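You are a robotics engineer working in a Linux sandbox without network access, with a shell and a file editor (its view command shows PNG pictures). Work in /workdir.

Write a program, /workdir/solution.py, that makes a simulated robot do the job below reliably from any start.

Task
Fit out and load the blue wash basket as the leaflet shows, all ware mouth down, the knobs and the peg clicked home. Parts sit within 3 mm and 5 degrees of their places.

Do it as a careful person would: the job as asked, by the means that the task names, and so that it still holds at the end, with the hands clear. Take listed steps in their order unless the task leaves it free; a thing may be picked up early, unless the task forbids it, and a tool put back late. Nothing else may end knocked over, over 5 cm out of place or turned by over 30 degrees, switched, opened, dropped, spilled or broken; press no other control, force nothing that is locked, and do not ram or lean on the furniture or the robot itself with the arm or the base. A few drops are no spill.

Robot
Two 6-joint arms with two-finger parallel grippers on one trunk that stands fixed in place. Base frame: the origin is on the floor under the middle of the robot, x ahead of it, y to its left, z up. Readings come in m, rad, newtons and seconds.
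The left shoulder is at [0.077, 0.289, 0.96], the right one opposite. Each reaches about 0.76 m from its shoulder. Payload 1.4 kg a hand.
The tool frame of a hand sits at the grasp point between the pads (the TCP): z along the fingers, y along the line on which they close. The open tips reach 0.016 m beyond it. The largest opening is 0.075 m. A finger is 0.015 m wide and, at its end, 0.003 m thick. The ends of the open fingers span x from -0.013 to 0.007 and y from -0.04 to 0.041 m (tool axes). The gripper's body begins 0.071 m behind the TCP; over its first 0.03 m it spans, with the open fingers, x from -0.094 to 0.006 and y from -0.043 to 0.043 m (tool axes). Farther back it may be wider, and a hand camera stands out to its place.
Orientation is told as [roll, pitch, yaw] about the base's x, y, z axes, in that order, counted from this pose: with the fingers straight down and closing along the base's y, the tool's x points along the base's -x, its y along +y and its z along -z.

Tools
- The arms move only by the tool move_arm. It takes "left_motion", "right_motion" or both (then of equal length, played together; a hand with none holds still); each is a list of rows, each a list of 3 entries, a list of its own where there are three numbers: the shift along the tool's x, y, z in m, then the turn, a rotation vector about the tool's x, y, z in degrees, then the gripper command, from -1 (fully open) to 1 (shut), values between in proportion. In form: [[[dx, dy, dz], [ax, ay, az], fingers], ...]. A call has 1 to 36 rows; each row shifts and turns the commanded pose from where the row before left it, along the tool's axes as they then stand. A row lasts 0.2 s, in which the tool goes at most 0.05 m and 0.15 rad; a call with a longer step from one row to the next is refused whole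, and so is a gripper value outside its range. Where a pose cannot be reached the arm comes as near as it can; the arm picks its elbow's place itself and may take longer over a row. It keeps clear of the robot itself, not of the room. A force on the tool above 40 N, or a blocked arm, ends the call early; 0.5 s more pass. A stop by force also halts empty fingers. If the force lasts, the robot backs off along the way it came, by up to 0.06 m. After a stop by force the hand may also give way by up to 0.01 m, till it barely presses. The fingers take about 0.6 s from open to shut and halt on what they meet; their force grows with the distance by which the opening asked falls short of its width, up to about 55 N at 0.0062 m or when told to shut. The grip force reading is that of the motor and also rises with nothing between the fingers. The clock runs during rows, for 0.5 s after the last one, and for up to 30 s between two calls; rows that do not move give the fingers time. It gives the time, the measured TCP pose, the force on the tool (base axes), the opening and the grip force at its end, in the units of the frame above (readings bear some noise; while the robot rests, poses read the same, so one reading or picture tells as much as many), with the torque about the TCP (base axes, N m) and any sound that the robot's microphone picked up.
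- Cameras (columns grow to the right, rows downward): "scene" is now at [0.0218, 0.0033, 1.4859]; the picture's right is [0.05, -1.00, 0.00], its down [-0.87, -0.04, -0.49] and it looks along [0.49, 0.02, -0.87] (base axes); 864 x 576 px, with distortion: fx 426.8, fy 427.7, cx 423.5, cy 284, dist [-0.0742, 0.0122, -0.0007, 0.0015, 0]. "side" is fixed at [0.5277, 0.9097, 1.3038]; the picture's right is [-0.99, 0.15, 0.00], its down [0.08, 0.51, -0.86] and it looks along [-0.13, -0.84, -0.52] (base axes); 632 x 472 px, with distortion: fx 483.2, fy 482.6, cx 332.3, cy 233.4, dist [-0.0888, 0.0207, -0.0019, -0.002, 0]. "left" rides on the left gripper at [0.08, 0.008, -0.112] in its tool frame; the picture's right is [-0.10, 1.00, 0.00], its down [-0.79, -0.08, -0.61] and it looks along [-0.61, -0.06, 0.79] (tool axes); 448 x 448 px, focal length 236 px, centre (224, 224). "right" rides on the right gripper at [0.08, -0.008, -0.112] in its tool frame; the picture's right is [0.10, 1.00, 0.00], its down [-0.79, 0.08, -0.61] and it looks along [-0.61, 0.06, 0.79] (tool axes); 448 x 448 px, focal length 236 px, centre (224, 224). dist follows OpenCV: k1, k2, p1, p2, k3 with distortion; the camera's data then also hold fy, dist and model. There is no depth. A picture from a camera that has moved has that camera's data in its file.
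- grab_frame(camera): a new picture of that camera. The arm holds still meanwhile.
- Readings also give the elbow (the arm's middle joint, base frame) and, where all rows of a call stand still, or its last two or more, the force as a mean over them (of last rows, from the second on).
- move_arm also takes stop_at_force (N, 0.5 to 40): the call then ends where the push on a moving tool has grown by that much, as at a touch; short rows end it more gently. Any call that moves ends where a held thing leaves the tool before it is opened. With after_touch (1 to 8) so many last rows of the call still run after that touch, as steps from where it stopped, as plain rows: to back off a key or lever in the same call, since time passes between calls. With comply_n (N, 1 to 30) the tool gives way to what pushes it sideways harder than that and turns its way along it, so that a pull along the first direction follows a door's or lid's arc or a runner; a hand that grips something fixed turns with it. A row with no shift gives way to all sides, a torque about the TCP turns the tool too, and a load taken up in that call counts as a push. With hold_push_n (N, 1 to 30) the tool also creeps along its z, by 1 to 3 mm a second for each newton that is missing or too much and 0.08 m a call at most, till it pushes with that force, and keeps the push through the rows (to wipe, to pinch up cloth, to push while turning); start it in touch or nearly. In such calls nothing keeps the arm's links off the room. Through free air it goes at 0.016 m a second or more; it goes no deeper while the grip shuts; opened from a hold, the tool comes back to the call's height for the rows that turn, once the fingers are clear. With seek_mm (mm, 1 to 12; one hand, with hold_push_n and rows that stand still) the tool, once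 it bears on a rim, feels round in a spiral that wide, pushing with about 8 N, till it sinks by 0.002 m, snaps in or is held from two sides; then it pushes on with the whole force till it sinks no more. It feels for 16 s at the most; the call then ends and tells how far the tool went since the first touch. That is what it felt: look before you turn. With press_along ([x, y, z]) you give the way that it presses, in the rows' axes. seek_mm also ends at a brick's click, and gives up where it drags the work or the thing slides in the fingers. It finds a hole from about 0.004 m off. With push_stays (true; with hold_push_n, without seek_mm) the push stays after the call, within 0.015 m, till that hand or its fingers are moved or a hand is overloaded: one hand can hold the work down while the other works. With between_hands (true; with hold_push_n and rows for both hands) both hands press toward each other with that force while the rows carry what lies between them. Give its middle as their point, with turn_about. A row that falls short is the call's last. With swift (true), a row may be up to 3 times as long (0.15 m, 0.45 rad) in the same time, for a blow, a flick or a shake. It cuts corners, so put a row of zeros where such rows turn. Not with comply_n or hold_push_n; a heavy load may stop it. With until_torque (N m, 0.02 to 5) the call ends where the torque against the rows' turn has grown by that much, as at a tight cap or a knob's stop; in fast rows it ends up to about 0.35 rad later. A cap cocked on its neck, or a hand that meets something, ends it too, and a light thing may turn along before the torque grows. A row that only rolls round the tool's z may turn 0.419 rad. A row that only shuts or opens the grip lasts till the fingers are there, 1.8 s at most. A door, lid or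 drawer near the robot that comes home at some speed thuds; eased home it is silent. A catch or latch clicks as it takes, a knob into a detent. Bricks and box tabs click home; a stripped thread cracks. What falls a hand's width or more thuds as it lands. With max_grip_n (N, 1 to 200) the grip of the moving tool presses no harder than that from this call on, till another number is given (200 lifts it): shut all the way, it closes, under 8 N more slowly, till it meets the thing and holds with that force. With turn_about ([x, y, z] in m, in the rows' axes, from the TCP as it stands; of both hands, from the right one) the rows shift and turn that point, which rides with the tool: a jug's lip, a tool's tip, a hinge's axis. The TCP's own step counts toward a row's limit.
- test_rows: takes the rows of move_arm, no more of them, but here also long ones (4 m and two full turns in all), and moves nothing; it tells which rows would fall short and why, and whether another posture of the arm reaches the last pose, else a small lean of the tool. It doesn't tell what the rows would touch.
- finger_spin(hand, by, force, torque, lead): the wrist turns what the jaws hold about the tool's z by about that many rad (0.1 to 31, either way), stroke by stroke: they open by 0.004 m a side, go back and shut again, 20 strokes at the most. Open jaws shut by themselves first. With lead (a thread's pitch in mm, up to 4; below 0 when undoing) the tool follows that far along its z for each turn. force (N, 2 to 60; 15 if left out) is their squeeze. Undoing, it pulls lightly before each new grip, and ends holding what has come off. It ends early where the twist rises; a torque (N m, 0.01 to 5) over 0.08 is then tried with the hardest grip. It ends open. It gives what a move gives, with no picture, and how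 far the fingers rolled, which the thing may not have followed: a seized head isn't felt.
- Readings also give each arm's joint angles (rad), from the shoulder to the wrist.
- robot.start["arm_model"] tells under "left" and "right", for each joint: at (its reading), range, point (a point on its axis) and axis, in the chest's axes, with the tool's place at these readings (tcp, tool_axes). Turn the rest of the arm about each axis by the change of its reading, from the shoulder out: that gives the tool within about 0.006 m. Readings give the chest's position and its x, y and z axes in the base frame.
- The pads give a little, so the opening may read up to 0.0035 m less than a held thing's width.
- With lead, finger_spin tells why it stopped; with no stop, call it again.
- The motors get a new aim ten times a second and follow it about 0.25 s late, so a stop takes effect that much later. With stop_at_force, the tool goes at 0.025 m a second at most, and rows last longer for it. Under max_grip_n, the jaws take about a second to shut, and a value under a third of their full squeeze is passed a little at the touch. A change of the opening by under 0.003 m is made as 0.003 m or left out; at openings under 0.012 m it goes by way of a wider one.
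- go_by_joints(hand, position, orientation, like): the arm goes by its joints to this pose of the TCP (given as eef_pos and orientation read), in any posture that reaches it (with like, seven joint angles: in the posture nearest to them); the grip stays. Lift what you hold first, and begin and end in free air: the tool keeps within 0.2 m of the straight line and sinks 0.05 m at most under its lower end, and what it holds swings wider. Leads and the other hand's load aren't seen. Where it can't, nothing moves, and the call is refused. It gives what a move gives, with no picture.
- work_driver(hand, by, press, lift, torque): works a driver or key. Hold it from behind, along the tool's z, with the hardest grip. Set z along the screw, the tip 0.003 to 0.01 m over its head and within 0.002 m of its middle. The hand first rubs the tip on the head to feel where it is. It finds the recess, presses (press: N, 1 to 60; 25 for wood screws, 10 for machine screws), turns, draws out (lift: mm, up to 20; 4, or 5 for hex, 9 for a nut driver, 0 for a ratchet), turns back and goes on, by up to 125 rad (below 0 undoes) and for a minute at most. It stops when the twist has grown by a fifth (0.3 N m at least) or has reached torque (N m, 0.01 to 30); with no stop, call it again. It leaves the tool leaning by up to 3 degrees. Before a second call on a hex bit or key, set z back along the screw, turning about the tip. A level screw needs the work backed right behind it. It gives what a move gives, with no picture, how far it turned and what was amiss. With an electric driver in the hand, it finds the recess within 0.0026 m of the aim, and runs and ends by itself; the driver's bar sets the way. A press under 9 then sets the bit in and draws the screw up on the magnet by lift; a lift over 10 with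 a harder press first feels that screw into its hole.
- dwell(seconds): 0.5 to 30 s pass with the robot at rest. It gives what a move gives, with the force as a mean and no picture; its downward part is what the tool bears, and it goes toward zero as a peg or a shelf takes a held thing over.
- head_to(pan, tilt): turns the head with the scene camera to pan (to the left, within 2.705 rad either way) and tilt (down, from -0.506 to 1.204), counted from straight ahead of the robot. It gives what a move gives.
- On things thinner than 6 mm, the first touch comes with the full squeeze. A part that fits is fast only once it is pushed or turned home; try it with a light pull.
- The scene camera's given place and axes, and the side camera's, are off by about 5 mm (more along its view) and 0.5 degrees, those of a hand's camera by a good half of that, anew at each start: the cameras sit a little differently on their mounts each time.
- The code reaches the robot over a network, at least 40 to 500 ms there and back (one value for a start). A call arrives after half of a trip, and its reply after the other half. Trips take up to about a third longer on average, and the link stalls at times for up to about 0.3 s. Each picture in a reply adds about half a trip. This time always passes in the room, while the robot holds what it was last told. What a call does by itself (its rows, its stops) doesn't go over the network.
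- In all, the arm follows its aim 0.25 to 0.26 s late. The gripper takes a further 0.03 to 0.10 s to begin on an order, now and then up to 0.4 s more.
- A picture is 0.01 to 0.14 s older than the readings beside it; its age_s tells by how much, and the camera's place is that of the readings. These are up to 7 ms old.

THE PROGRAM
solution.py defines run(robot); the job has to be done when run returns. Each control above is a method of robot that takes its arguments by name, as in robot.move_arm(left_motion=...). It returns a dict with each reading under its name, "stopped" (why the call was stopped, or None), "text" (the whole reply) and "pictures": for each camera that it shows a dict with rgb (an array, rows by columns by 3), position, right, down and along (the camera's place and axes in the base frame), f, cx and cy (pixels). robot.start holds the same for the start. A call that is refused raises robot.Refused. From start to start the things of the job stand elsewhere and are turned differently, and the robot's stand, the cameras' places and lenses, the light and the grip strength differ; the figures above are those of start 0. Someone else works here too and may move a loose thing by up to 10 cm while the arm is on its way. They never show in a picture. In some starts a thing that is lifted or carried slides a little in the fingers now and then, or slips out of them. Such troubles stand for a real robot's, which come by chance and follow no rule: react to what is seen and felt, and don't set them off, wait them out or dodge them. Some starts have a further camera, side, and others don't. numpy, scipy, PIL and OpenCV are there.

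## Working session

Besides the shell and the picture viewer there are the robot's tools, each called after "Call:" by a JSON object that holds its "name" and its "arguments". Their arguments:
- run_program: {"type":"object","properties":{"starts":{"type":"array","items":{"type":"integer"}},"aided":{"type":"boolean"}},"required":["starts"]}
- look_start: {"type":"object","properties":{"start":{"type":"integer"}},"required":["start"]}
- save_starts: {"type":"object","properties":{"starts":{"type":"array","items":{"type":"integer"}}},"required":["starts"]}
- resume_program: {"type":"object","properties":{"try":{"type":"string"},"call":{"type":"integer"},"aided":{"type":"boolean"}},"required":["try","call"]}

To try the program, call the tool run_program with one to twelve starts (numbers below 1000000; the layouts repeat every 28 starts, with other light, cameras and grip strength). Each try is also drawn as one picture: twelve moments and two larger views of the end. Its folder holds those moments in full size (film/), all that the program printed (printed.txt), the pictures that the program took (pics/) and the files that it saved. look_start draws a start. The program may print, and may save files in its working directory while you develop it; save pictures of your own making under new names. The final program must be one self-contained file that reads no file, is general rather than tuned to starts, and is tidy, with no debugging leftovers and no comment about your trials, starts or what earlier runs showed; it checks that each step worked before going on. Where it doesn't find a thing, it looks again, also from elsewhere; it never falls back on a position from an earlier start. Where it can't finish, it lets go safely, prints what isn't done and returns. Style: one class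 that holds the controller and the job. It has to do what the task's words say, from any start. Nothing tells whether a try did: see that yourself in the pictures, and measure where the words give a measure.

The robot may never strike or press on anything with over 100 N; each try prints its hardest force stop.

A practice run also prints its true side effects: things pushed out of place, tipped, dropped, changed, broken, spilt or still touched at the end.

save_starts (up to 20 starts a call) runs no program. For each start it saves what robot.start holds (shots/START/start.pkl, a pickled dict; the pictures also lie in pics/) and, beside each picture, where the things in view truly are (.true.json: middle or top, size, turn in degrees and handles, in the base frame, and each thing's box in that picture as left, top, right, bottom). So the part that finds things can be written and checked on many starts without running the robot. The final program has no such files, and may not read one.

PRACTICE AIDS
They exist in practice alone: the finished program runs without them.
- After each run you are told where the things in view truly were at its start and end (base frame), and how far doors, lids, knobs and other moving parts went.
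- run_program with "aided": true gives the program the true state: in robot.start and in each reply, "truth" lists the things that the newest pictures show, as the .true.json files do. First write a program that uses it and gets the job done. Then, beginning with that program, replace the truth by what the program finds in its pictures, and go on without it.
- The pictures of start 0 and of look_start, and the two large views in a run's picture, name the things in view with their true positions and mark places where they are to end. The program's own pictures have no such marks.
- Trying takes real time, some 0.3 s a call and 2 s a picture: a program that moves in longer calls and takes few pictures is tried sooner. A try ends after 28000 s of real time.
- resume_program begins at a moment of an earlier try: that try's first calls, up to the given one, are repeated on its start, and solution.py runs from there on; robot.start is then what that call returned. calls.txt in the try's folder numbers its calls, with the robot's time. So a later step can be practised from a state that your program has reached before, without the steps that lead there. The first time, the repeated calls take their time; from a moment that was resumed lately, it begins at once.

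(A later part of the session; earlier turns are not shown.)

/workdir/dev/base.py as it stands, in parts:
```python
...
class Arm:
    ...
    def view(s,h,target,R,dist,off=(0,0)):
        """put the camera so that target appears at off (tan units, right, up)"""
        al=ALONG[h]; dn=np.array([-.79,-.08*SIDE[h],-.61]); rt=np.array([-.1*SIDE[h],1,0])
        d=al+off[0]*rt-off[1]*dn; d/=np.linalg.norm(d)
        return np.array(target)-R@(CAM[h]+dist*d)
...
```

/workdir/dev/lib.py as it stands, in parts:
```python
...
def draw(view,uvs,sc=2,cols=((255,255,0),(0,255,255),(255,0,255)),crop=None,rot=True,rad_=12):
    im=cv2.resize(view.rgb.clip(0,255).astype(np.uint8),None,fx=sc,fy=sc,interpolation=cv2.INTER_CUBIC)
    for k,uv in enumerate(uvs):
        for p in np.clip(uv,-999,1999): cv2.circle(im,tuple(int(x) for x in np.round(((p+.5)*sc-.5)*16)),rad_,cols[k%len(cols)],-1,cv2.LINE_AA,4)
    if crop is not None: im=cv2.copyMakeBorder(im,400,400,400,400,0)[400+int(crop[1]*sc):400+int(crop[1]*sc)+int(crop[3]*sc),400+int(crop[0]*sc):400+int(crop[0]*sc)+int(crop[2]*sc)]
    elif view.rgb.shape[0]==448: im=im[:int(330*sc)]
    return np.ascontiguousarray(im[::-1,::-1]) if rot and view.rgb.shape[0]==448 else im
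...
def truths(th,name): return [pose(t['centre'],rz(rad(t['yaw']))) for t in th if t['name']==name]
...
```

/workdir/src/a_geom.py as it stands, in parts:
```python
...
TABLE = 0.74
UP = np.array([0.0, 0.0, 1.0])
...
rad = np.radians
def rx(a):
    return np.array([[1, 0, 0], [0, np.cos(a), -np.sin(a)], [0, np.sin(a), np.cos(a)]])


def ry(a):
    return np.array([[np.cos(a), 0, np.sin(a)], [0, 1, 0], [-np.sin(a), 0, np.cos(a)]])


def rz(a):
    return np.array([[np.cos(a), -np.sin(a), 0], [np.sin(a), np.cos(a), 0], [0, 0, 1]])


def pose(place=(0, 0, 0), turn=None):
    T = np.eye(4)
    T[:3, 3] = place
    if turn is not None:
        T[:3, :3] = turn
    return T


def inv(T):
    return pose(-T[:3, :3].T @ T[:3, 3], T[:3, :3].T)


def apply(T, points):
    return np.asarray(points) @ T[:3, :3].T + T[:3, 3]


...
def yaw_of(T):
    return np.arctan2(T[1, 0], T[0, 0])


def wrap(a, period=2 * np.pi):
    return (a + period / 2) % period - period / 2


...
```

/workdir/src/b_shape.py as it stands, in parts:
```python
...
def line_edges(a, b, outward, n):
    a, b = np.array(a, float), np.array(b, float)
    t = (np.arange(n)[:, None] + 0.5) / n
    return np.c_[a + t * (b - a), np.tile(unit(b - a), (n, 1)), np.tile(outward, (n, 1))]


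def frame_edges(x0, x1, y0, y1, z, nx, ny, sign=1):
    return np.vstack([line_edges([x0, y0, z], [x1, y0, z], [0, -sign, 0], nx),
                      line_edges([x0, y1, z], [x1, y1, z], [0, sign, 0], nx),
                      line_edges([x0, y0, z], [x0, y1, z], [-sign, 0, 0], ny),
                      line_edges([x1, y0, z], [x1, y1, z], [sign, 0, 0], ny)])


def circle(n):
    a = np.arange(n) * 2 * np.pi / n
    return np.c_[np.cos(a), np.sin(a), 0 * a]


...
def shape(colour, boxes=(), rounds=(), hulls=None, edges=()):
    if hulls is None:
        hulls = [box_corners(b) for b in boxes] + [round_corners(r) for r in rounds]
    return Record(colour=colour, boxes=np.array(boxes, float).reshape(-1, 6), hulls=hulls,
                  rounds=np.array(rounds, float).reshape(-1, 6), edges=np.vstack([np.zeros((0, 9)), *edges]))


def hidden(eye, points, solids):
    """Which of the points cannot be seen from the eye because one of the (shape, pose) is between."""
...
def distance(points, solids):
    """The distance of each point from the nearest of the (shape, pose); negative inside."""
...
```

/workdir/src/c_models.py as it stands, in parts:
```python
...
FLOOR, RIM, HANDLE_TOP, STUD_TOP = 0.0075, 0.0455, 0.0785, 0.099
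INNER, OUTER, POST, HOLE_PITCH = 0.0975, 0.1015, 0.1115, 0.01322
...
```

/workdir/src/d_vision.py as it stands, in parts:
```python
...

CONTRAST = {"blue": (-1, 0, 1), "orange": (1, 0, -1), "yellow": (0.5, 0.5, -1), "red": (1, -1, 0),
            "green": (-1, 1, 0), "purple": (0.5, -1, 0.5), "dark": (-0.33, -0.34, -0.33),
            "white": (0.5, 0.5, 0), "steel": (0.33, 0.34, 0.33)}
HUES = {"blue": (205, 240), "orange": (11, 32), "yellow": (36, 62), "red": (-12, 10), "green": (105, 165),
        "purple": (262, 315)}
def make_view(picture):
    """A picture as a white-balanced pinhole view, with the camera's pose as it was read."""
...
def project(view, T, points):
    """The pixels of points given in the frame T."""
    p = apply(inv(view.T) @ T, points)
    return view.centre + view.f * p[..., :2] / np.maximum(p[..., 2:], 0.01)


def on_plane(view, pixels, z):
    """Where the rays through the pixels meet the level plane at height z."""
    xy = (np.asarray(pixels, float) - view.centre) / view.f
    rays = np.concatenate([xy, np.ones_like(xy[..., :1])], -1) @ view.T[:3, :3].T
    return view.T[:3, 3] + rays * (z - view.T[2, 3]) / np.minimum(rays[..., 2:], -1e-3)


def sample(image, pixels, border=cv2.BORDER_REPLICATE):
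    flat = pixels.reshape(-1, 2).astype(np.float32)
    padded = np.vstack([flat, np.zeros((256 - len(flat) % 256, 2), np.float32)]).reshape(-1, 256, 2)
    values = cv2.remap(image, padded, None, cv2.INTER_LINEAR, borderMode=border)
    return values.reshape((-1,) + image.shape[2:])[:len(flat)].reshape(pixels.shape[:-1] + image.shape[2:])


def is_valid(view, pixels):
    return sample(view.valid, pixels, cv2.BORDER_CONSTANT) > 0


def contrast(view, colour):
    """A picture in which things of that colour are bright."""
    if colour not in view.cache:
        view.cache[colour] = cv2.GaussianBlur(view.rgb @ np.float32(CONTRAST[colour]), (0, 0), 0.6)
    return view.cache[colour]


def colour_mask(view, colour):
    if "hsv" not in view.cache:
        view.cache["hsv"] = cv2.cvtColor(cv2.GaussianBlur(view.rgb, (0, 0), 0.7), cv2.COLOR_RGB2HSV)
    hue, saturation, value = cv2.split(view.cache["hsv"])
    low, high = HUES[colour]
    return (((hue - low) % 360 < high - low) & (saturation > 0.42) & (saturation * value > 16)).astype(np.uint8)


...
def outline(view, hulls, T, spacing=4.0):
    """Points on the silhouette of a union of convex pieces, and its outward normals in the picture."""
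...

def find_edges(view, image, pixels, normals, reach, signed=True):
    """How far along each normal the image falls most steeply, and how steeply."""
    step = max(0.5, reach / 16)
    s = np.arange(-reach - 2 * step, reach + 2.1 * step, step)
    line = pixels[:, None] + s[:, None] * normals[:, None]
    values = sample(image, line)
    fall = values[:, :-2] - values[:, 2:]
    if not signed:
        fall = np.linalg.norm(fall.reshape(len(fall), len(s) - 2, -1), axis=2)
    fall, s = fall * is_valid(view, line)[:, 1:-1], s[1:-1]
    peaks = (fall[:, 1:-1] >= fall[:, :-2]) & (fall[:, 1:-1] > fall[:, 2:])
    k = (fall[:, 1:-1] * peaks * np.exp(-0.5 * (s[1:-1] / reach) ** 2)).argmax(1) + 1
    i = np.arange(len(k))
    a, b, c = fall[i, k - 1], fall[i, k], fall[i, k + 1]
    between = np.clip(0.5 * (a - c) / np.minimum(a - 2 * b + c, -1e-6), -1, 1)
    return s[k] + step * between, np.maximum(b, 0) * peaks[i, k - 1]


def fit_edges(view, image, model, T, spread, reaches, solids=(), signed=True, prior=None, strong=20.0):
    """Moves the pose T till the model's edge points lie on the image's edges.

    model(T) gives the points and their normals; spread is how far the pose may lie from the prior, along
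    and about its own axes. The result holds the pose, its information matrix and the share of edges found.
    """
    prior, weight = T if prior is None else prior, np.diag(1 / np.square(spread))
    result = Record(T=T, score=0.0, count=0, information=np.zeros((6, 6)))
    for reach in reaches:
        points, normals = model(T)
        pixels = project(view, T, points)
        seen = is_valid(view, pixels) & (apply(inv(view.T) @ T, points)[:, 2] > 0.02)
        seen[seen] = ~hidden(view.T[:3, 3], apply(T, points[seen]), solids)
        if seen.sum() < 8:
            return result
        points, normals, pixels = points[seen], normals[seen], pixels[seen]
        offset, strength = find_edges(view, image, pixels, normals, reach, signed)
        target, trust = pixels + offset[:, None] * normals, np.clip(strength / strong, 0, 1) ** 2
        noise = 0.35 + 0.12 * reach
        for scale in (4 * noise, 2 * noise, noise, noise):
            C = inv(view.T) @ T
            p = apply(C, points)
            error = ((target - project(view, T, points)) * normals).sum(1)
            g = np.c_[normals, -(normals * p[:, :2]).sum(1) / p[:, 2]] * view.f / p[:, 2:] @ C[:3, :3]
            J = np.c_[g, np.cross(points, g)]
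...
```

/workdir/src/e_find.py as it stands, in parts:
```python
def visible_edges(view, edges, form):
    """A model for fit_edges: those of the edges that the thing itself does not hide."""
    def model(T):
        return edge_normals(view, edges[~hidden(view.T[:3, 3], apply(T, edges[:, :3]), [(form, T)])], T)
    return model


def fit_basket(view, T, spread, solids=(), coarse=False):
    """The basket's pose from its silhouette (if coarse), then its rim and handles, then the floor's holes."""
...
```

View /workdir/v/a.png

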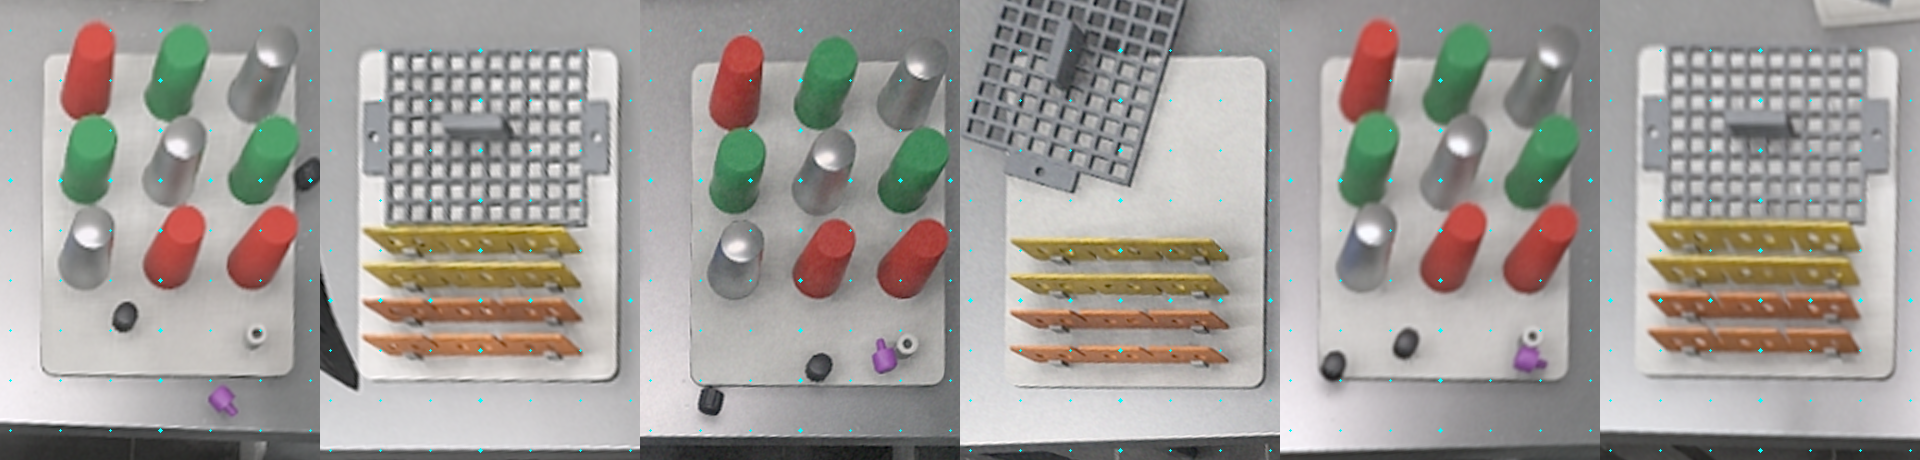

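```bash
cd /workdir; export OMP_NUM_THREADS=1; cat >> src/c_models.py <<'E'

# The trays' frames lie on the table under the middle of the ware and of the dividers.
TRAY_TOP, WARE_PITCH = 0.008, 0.083
WARE_TRAY = shape("white", [(-0.198, 0.126, -0.126, 0.126, 0, TRAY_TOP)], [(-0.164, -0.085, 0, 0.023, 0.01, 0.01)])
RACK_TRAY = shape("white", [(-0.073, 0.256, -0.13, 0.13, 0, TRAY_TOP)]
                  + [(-0.06, 0.06, y - 0.008, y + 0.008, 0, 0.02) for y in (-0.073, 0.073)])

# A part's frame lies in its middle (the peg's in the middle of its head), z up as it is to end.
CELL = 0.065


def turned_shape(colour, heights, radii, middle):
    return shape(colour, rounds=[(0, 0, z0 - middle, z1 - middle, r0, r1)
                                 for z0, z1, r0, r1 in zip(heights, heights[1:], radii, radii[1:])])


def divider_shape(colour, slots):
    """A plate with two slots in its upper (slots = 1) or lower edge."""
    def plate(corners):
        return np.array([[x, y, z * slots] for x, z in corners for y in (-0.0015, 0.0015)])

    hulls = [plate([(-0.095, -0.019), (0.095, -0.019), (0.097, -0.017), (-0.097, -0.017), (0.097, 0), (-0.097, 0)])]
    for a, b in ((-0.097, -0.0347), (-0.0305, 0.0305), (0.0347, 0.097)):
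        hulls.append(plate([(a, -0.01), (b, -0.01), (a, 0.014), (b, 0.014), (a + 0.0025, 0.019), (b - 0.0025, 0.019)]))
    return shape(colour, [(-0.097, 0.097, -0.0015, 0.0015, -0.019, 0.019)], hulls=hulls)


GRID_PITCH = np.array([0.0195, 0.0214])
GRID_HOLES = [frame_edges(x - 0.0072, x + 0.0072, y - 0.0081, y + 0.0081, -0.009, 2, 2, -1)
              for x in np.arange(-4.5, 5) * GRID_PITCH[0] for y in np.arange(-3.5, 4) * GRID_PITCH[1]]
GRID_BORDER = [line_edges([a * x0, b * y0, -0.009], [a * x1, b * y1, -0.009], [a * ox, b * oy, 0], n)
               for a in (1, -1) for b in (1, -1)
               for x0, y0, x1, y1, ox, oy, n in ((0, 0.088, 0.1, 0.088, 0, 1, 16), (0.1, 0.035, 0.1, 0.088, 1, 0, 9),
                                                 (0.1, 0.035, 0.1225, 0.035, 0, 1, 5),
                                                 (0.1225, 0, 0.1225, 0.035, 1, 0, 8))]
GRID_SHAPE = shape("grey", [(-0.1, 0.1, -0.088, 0.088, -0.013, -0.009), (-0.1225, 0.1225, -0.035, 0.035, -0.013, -0.009),
                            (-0.03, 0.03, -0.006, 0.006, -0.009, 0.013)], edges=GRID_HOLES + GRID_BORDER)


def make_kind(name, form, grip_at, width, squeeze, entry, places, turn=0.0):
    """A sort of part: where and how hard it is gripped, and how far above its place it starts to engage."""
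    corners = np.vstack(form.hulls)
    below = -corners[:, 2].min()
    return Record(name=name, form=form, corners=corners, below=below, above=corners[:, 2].max(), grip_at=grip_at,
                  width=width, squeeze=squeeze, entry=entry, round=len(form.rounds) > 0,
                  places=[pose([x, y, z + below], rz(turn)) for x, y, z in places])


def ware_row(y):
    return [(x, y, FLOOR) for x in (-CELL, 0, CELL)]


PEG = make_kind("peg", turned_shape("purple", [0, 0.002, 0.015, 0.0151, 0.032, 0.035],
                                    [0.0025, 0.004, 0.004, 0.01, 0.01, 0.008], 0.025),
                0.001, 0.02, 40, 0.015, [(0, -POST, RIM - 0.015)])
LOWER = make_kind("lower divider", divider_shape("orange", 1), 0.009, 0.003, 20, 0.038,
                  [(0, CELL / 2, FLOOR), (0, -CELL / 2, FLOOR)])
UPPER = make_kind("upper divider", divider_shape("yellow", -1), 0.009, 0.003, 20, 0.038,
                  [(-CELL / 2, 0, FLOOR), (CELL / 2, 0, FLOOR)], np.pi / 2)
SAUCE_POT = make_kind("sauce pot", turned_shape("steel", [0, 0.003, 0.058, 0.062], [0.0262, 0.0246, 0.0201, 0.018], 0.031),
                      0.018, 0.042, 14, 0.038, ware_row(CELL))
TASTING_CUP = make_kind("tasting cup", turned_shape("red", [0, 0.064, 0.066], [0.0241, 0.0182, 0.0174], 0.033),
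                        0.019, 0.039, 12, 0.038, ware_row(0))
MILK_POT = make_kind("milk pot", turned_shape("green", [0, 0.008, 0.02, 0.04, 0.056, 0.061],
                                              [0.0243, 0.0213, 0.0223, 0.0225, 0.0216, 0.0181], 0.0305),
                     0.017, 0.044, 14, 0.038, ware_row(-CELL))
GRID = make_kind("grid", GRID_SHAPE, 0.003, 0.012, 45, STUD_TOP - HANDLE_TOP, [(0, 0, HANDLE_TOP)])
KNOB = make_kind("knob", turned_shape("dark", [0, 0.015, 0.018, 0.02], [0.0114, 0.0114, 0.0104, 0.006], 0.01),
                 0.0025, 0.022, 45, STUD_TOP - HANDLE_TOP - 0.004,
                 [(-POST, 0, HANDLE_TOP + 0.004), (POST, 0, HANDLE_TOP + 0.004)])
WARE, DIVIDERS = (SAUCE_POT, TASTING_CUP, MILK_POT), (LOWER, UPPER)
STEPS = (PEG, *DIVIDERS, *WARE, GRID, KNOB)
E
python3 - <<'E'
import re
p='/workdir/src/d_vision.py'; s=open(p).read()
s=s.replace('''CONTRAST = {"blue": (-1, 0, 1), "orange": (1, 0, -1), "yellow": (0.5, 0.5, -1), "red": (1, -1, 0),
            "green": (-1, 1, 0), "purple": (0.5, -1, 0.5), "dark": (-0.33, -0.34, -0.33),
            "white": (0.5, 0.5, 0), "steel": (0.33, 0.34, 0.33)}''','''CONTRAST = {"blue": (-1, 0, 1), "orange": (1, -0.8, -0.2), "yellow": (0, 1, -1), "red": (1, -1, 0),
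            "green": (-1, 1, 0), "purple": (0.5, -1, 0.5), "dark": (-0.33, -0.34, -0.33), "white": (0.5, 0.5, 0)}''')
s=s.replace('''    """A picture in which things of that colour are bright."""
    if colour not in view.cache:
        view.cache[colour] = cv2.GaussianBlur(view.rgb @ np.float32(CONTRAST[colour]), (0, 0), 0.6)
''','''    """A picture in which things of that colour are bright; for steel and grey, all three channels."""
    if colour not in view.cache:
        image = view.rgb @ np.float32(CONTRAST[colour]) if colour in CONTRAST else view.rgb
        view.cache[colour] = cv2.GaussianBlur(image, (0, 0), 0.6)
''')
s=s.replace('''    low, high = HUES[colour]
    return (((hue - low) % 360 < high - low) & (saturation > 0.42) & (saturation * value > 16)).astype(np.uint8)
''','''    coloured = (saturation > 0.42) & (saturation * value > 16)
    if colour in HUES:
        low, high = HUES[colour]
        return (coloured & ((hue - low) % 360 < high - low)).astype(np.uint8)
    dark = value < 0.3 * np.percentile(value[::8, ::8], 85) + 8
    return (~coloured & (dark if colour == "dark" else ~dark)).astype(np.uint8)
''')
s=s.replace('''def find_edges(view, image, pixels, normals, reach, signed=True):
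    """How far along each normal the image falls most steeply, and how steeply."""''','''def find_edges(view, image, pixels, normals, reach):
    """How far along each normal the image falls (or, in colour, changes) most steeply, and how steeply."""''')
s=s.replace('''    if not signed:
        fall = np.linalg.norm(fall.reshape(len(fall), len(s) - 2, -1), axis=2)
''','''    if image.ndim == 3:
        fall = np.linalg.norm(fall, axis=2)
''')
s=s.replace("solids=(), signed=True, prior=None, strong=20.0):","solids=(), prior=None, axes=None, strong=20.0):").replace("normals, reach, signed)","normals, reach)")
s=s.replace('''    and about its own axes. The result holds the pose, its information matrix and the share of edges found.
    """
    prior, weight = T if prior is None else prior, np.diag(1 / np.square(spread))
''','''    and about the axes (its own if none are given). The result holds the pose, its information matrix and
    the share of edges found.
    """
    prior = T if prior is None else prior
    turn = np.kron(np.eye(2), np.eye(3) if axes is None else prior[:3, :3].T @ axes)
    weight = turn @ np.diag(1 / np.square(spread)) @ turn.T
''')
open(p,'w').write(s)
E
cat >> src/e_find.py <<'E'

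def find_basket(view):
    """The basket's pose from the scene camera, or None."""
    mask = cv2.morphologyEx(colour_mask(view, "blue"), cv2.MORPH_CLOSE, np.ones((5, 5)))
    n, _, stats, middles = cv2.connectedComponentsWithStats(mask)
    fits = []
    for i in 1 + np.argsort(-stats[1:, 4])[:2]:
        if stats[i, 4] > 1500:
            middle = on_plane(view, middles[i], TABLE + 0.025)
            fits += [fit_basket(view, pose([*middle[:2], TABLE], rz(turn)), [0.03, 0.03, 0.002, 0.004, 0.004, 0.4],
                                coarse=True) for turn in rad(np.arange(0, 180, 18))]
    best = max(fits, key=lambda fit: fit.count, default=None)
    if best is None or best.score < 0.15:
        return None
    T = pose([*best.T[:2, 3], TABLE], rz(yaw_of(best.T)))
    return T if socket_evidence(view, best.T) > 0 else T @ pose(turn=rz(np.pi))


def socket_evidence(view, T):
    """Above zero when the white ring with its dark hole shows where the pose puts it, not opposite."""
    image, values = contrast(view, "white"), []
    for y in (-POST, POST):
        middles = np.array([[dx, y + dy, RIM] for dx in (-0.002, 0, 0.002) for dy in (-0.002, 0, 0.002)])
        ring = sample(image, project(view, T, middles[:, None] + 0.0075 * circle(12)))
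        hole = sample(image, project(view, T, middles[:, None] + 0.002 * circle(4))).mean(1)
        values.append((np.percentile(ring, 20, axis=1) - hole).max())
    return values[0] - values[1]


def attitudes(kind, fallen):
    """The ways in which a part can rest on a level surface: as it is to end and, if fallen, others."""
    if not kind.round:
        turns = [rz(a) for a in rad(np.arange(0, 180, 3))]
        return turns + [turn @ rx(np.pi / 2) for turn in turns] * fallen
    return [np.eye(3)] + ([rx(np.pi)] + [rz(a) @ ry(np.pi / 2) for a in rad(np.arange(0, 360, 20))]) * fallen


def resting_height(kind, turn):
    if kind is PEG and abs(turn[2, 2]) < 0.8:
        return 0.01
    return -(kind.corners @ turn[2]).min()


def scan(view, kind, turns, support, allowed):
    """Slides the part's silhouette over the picture; gives (score, pose) for its best places, best first."""
    mask = colour_mask(view, kind.form.colour)
    soft = cv2.GaussianBlur(mask.astype(np.float32), (0, 0), 0.7)
    pixel = (view.T[2, 3] - TABLE) / view.f
    stride = max(1, int(0.003 / pixel + 0.5)) if kind.form.colour != "steel" else max(2, int(0.003 / pixel))
    spots = np.argwhere((cv2.dilate(mask, np.ones((3, 3))) * view.valid)[::stride, ::stride])[:, ::-1] * float(stride)
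    spots = spots[allowed(on_plane(view, spots, TABLE + TRAY_TOP + kind.below))]
    tiles, found = (spots // 48) @ [1, 100], []
    for tile in np.unique(tiles):
        at = spots[tiles == tile]
        ground = support(on_plane(view, at.mean(0), TABLE + TRAY_TOP + kind.below))
        for turn in turns:
            z = ground + resting_height(kind, turn)
            T = pose(on_plane(view, at.mean(0), z), turn)
            points, normals = outline(view, kind.form.hulls, T, 0.008 / pixel)
            rim = (project(view, T, points) - at.mean(0))[::1 + len(points) // 60]
            step = normals[::1 + len(points) // 60] * max(1.0, 0.8 * stride)
            inner, outer = at[:, None] + rim - step, at[:, None] + rim + step
            seen = is_valid(view, outer)
            if kind.form.colour == "steel":
                image = contrast(view, "steel")
                edge = np.minimum(np.linalg.norm(sample(image, inner) - sample(image, outer), axis=2) / 40, 1)
                edge *= sample(soft, inner)
            else:
                edge = sample(soft, inner) - sample(soft, outer)
            body = sample(soft, at[:, None] + 0.6 * rim)
            score = (edge * seen).sum(1) / (seen.sum(1) + 0.2 * (~seen).sum(1)) * (0.3 + 0.7 * body.mean(1))
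            for i in np.argsort(-score)[:1 if len(turns) > 2 else 4]:
                found.append((score[i], pose(on_plane(view, at[i], z), turn)))
    return sorted(found, key=lambda f: -f[0])


def fit_part(view, kind, T, spread, reach, solids=(), axes=np.eye(3), prior=None):
    """Refines a part's pose from up to reach pixels away. The spread is given in the axes."""
    prior = T if prior is None else prior
    reaches = [r for r in (24, 16, 11, 7, 4.5) if r <= reach]
    if kind is GRID:
        model = visible_edges(view, kind.form.edges, kind.form)
        fit = Record(T=T)
        for stage in (reaches + [3], [3, 2, 2]):
            bars = kind.form.edges[:, :3] - 0.0025 * kind.form.edges[:, 6:]
            pixels = project(view, fit.T, bars)
            pixels = pixels[is_valid(view, pixels) & ~hidden(view.T[:3, 3], apply(fit.T, bars), solids)]
            if len(pixels) < 20:
                return Record(T=T, score=0.0, count=0)
            grey = np.median(sample(view.rgb, pixels), axis=0)
            image = -np.sqrt(((contrast(view, "grey") - grey) ** 2).sum(2) + 25)
            fit = fit_edges(view, image, model, fit.T, spread, stage, solids, prior, axes, 14)
        return fit

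    def model(T):
        return outline(view, kind.form.hulls, T, 2.5)

    colour = kind.form.colour
    fit = fit_edges(view, contrast(view, colour), model, T, spread, reaches + [3], solids, prior, axes, 14)
    image = contrast(view, "steel" if kind in WARE else colour)
    fit = fit_edges(view, image, model, fit.T, spread, [2.5, 2], solids, prior, axes, 14)
    if fit.count:
        inside = fit.pixels - fit.normals * (3 if kind.round else 1.2) * min(1, 0.3 / (view.T[2, 3] - TABLE) + 0.2)
        fit.score *= min(1, 1.4 * sample(colour_mask(view, colour), inside)[is_valid(view, inside)].sum()
                         / max(1, is_valid(view, inside).sum()))
    return fit


def find_parts(view, kind, n, support, allowed, fallen=False, solids=()):
    """Up to n fits of parts of that kind that rest where allowed says, best first."""
    if kind is GRID:
        guesses = scan_grid(view, allowed)
    else:
        guesses = scan(view, kind, attitudes(kind, fallen or kind is PEG), support, allowed)
    fits, tried = [], []
    for score, T in guesses:
        if len(tried) >= 3 * n + 3 or score < 0.22:
            break
        if any(np.linalg.norm(T[:3, 3] - other[:3, 3]) < 0.012 for other in tried) or kind is not GRID and any(
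                distance(T[None, :3, 3], [(kind.form, fit.T)])[0] < 0.009 for fit in fits):
            continue
        tried.append(T)
        fit = fit_part(view, kind, T, [0.006, 0.006, 0.002, 0.02, 0.02, 0.15], 3 + 1.2 / (view.T[2, 3] - TABLE), solids)
        fit.rank = fit.score * score
        if fit.score > 0.3:
            fits.append(fit)
    return sorted(fits, key=lambda fit: -fit.rank)[:n]


def scan_grid(view, allowed):
    """Matches the grid's pattern of edges with a view of the table from above; gives (score, pose)."""
    cell, z = 0.002, TABLE + TRAY_TOP + 0.004
    ground = np.stack(np.meshgrid(np.arange(0.1, 1.0, cell), np.arange(-0.45, 0.85, cell), [z], indexing="ij"), -1)[:, :, 0]
    wanted = allowed(ground.reshape(-1, 3)).reshape(ground.shape[:2])
    pixels = project(view, np.eye(4), ground)
    top = sample(contrast(view, "white"), pixels)
    energy = np.sqrt(np.hypot(cv2.Sobel(top, -1, 1, 0, ksize=1), cv2.Sobel(top, -1, 0, 1, ksize=1)))
    energy *= sample(colour_mask(view, "grey") | colour_mask(view, "dark"), pixels) * is_valid(view, pixels)
    edges, found = GRID_SHAPE.edges, []
    marks = np.vstack([edges[:, :3] + t * edges[:, 3:6] for t in (-0.003, -0.001, 0.001, 0.003)])
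    for angle in rad(np.arange(0, 180, 3)):
        template = np.zeros((151, 151), np.float32)
        template[tuple(np.round((marks @ rz(angle).T)[:, :2] / cell + 75).astype(int).T)] = 1
        match = cv2.matchTemplate(energy, cv2.GaussianBlur(template, (0, 0), 0.7), cv2.TM_CCOEFF_NORMED)
        match *= wanted[75:-75, 75:-75] * (match == cv2.dilate(match, np.ones((7, 7))))
        for i in np.argsort(-match, axis=None)[:3]:
            row, column = np.unravel_index(i, match.shape)
            found.append((match[row, column], pose(ground[row + 75, column + 75] + 0.009 * UP, rz(angle))))
    return sorted(found, key=lambda f: -f[0])

E
cat > dev/s1.py <<'E'
from lib import *
import json
def scenes():
    for s in (2,3,7,13,14,21):
        L=pickle.load(open(f'runs/008_start{s}/log.pkl','rb')); yield s,make_view(L[0]['pic']),L[0]['truth']
    for s in map(int,sys.argv[1:]):
        yield s,make_view(pickle.load(open(f'shots/{s}/start.pkl','rb'))['pictures']['scene']),json.load(open(glob.glob(f'shots/{s}/pics/*scene.true.json')[0]))['things']
NAME={'grid':'hold-down grid','knob':'lock knob'}; ims=[]
for s,v,th in scenes():
    t=time.time(); B=find_basket(v); b=truths(th,'wash basket')[0]@pose([0,.01,0]); out=[s,'B',np.round((B-b)[:2,3]*1000),round(np.degrees(wrap(yaw_of(B)-yaw_of(b))),1),round(socket_evidence(v,B))]; uv=[]
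    x0=min(t['centre'][0] for t in th if t['name']=='milk pot')-.083
    allowed=lambda P:(P[...,0]>x0-.16)&(P[...,0]<x0+.26)&(P[...,1]>-.5)&(P[...,1]<.65)&(np.abs(apply(inv(B),P)[...,:2]).max(-1)>.125)
    for k in STEPS:
        n=len(k.places); F=find_parts(v,k,n+1,lambda p:TABLE+TRAY_TOP,allowed); tr=truths(th,NAME.get(k.name,k.name))
        out+=['|',k.name[:2],' '.join('%d/%d'%(f.rank*100,min([np.linalg.norm((f.T-T)[:2,3]-(B-b)[:2,3])*1000 for T in tr]+[999])) for f in F)]
        uv+=[f.pixels for f in F[:n]]
    print(*out,round(time.time()-t,1),flush=True); c=project(v,B,np.zeros(3)); ims.append(draw(v,[np.vstack(uv)],1.7,crop=(c[0]-260,c[1]-110,520,210),rad_=5))
tile(ims[:6],2)
E
python3 dev/s1.py
```

```text
2 B [4. 7.] -0.5 111 | pe 31/999 | lo 61/4 50/4 | up 54/5 49/7 7/12 | sa 91/0 88/1 56/543 52/598 | ta 80/0 79/0 72/0 | mi 53/1 51/1 43/2 | gr 35/7 34/25 | kn 10/665 4.3
3 B [-7.  3.] -0.0 121 | pe 28/999 11/999 | lo 54/1 51/1 | up 40/1 | sa 93/2 85/3 52/523 51/571 | ta 88/4 78/3 58/4 | mi 35/2 33/4 30/4 | gr 38/4 27/20 | kn 28/153 4.1
7 B [-4. -7.] 0.1 105 | pe 36/999 | lo 76/1 38/31 | up 65/1 64/3 | sa 91/4 88/3 63/6 61/494 | ta 81/4 75/3 74/2 | mi 61/5 59/5 48/4 | gr 42/2 35/3 | kn 81/2 50/227 13/937 3.9
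13 B [-12. -14.] 0.1 128 | pe 39/999 | lo 63/3 16/67 | up 61/3 | sa 69/5 67/3 54/6 50/555 | ta 75/4 71/4 60/3 | mi 52/6 50/4 50/6 | gr 51/0 43/18 | kn 60/113 45/3 14/647 4.1
14 B [-4. -4.] -0.4 102 | pe 21/999 11/999 | lo 60/5 53/5 | up 53/5 | sa 92/1 87/1 54/534 53/585 | ta 86/2 85/2 72/1 | mi 49/2 45/2 44/1 | gr 32/6 22/20 | kn 25/74 3.9
21 B [ 4. -3.] -0.1 126 | pe 29/999 | lo 62/3 55/3 | up 52/5 28/22 | sa 82/2 78/1 55/537 50/631 | ta 84/0 78/1 65/2 | mi 60/3 55/3 50/2 | gr 50/3 40/16 | kn 29/56 27/2 4.6
```

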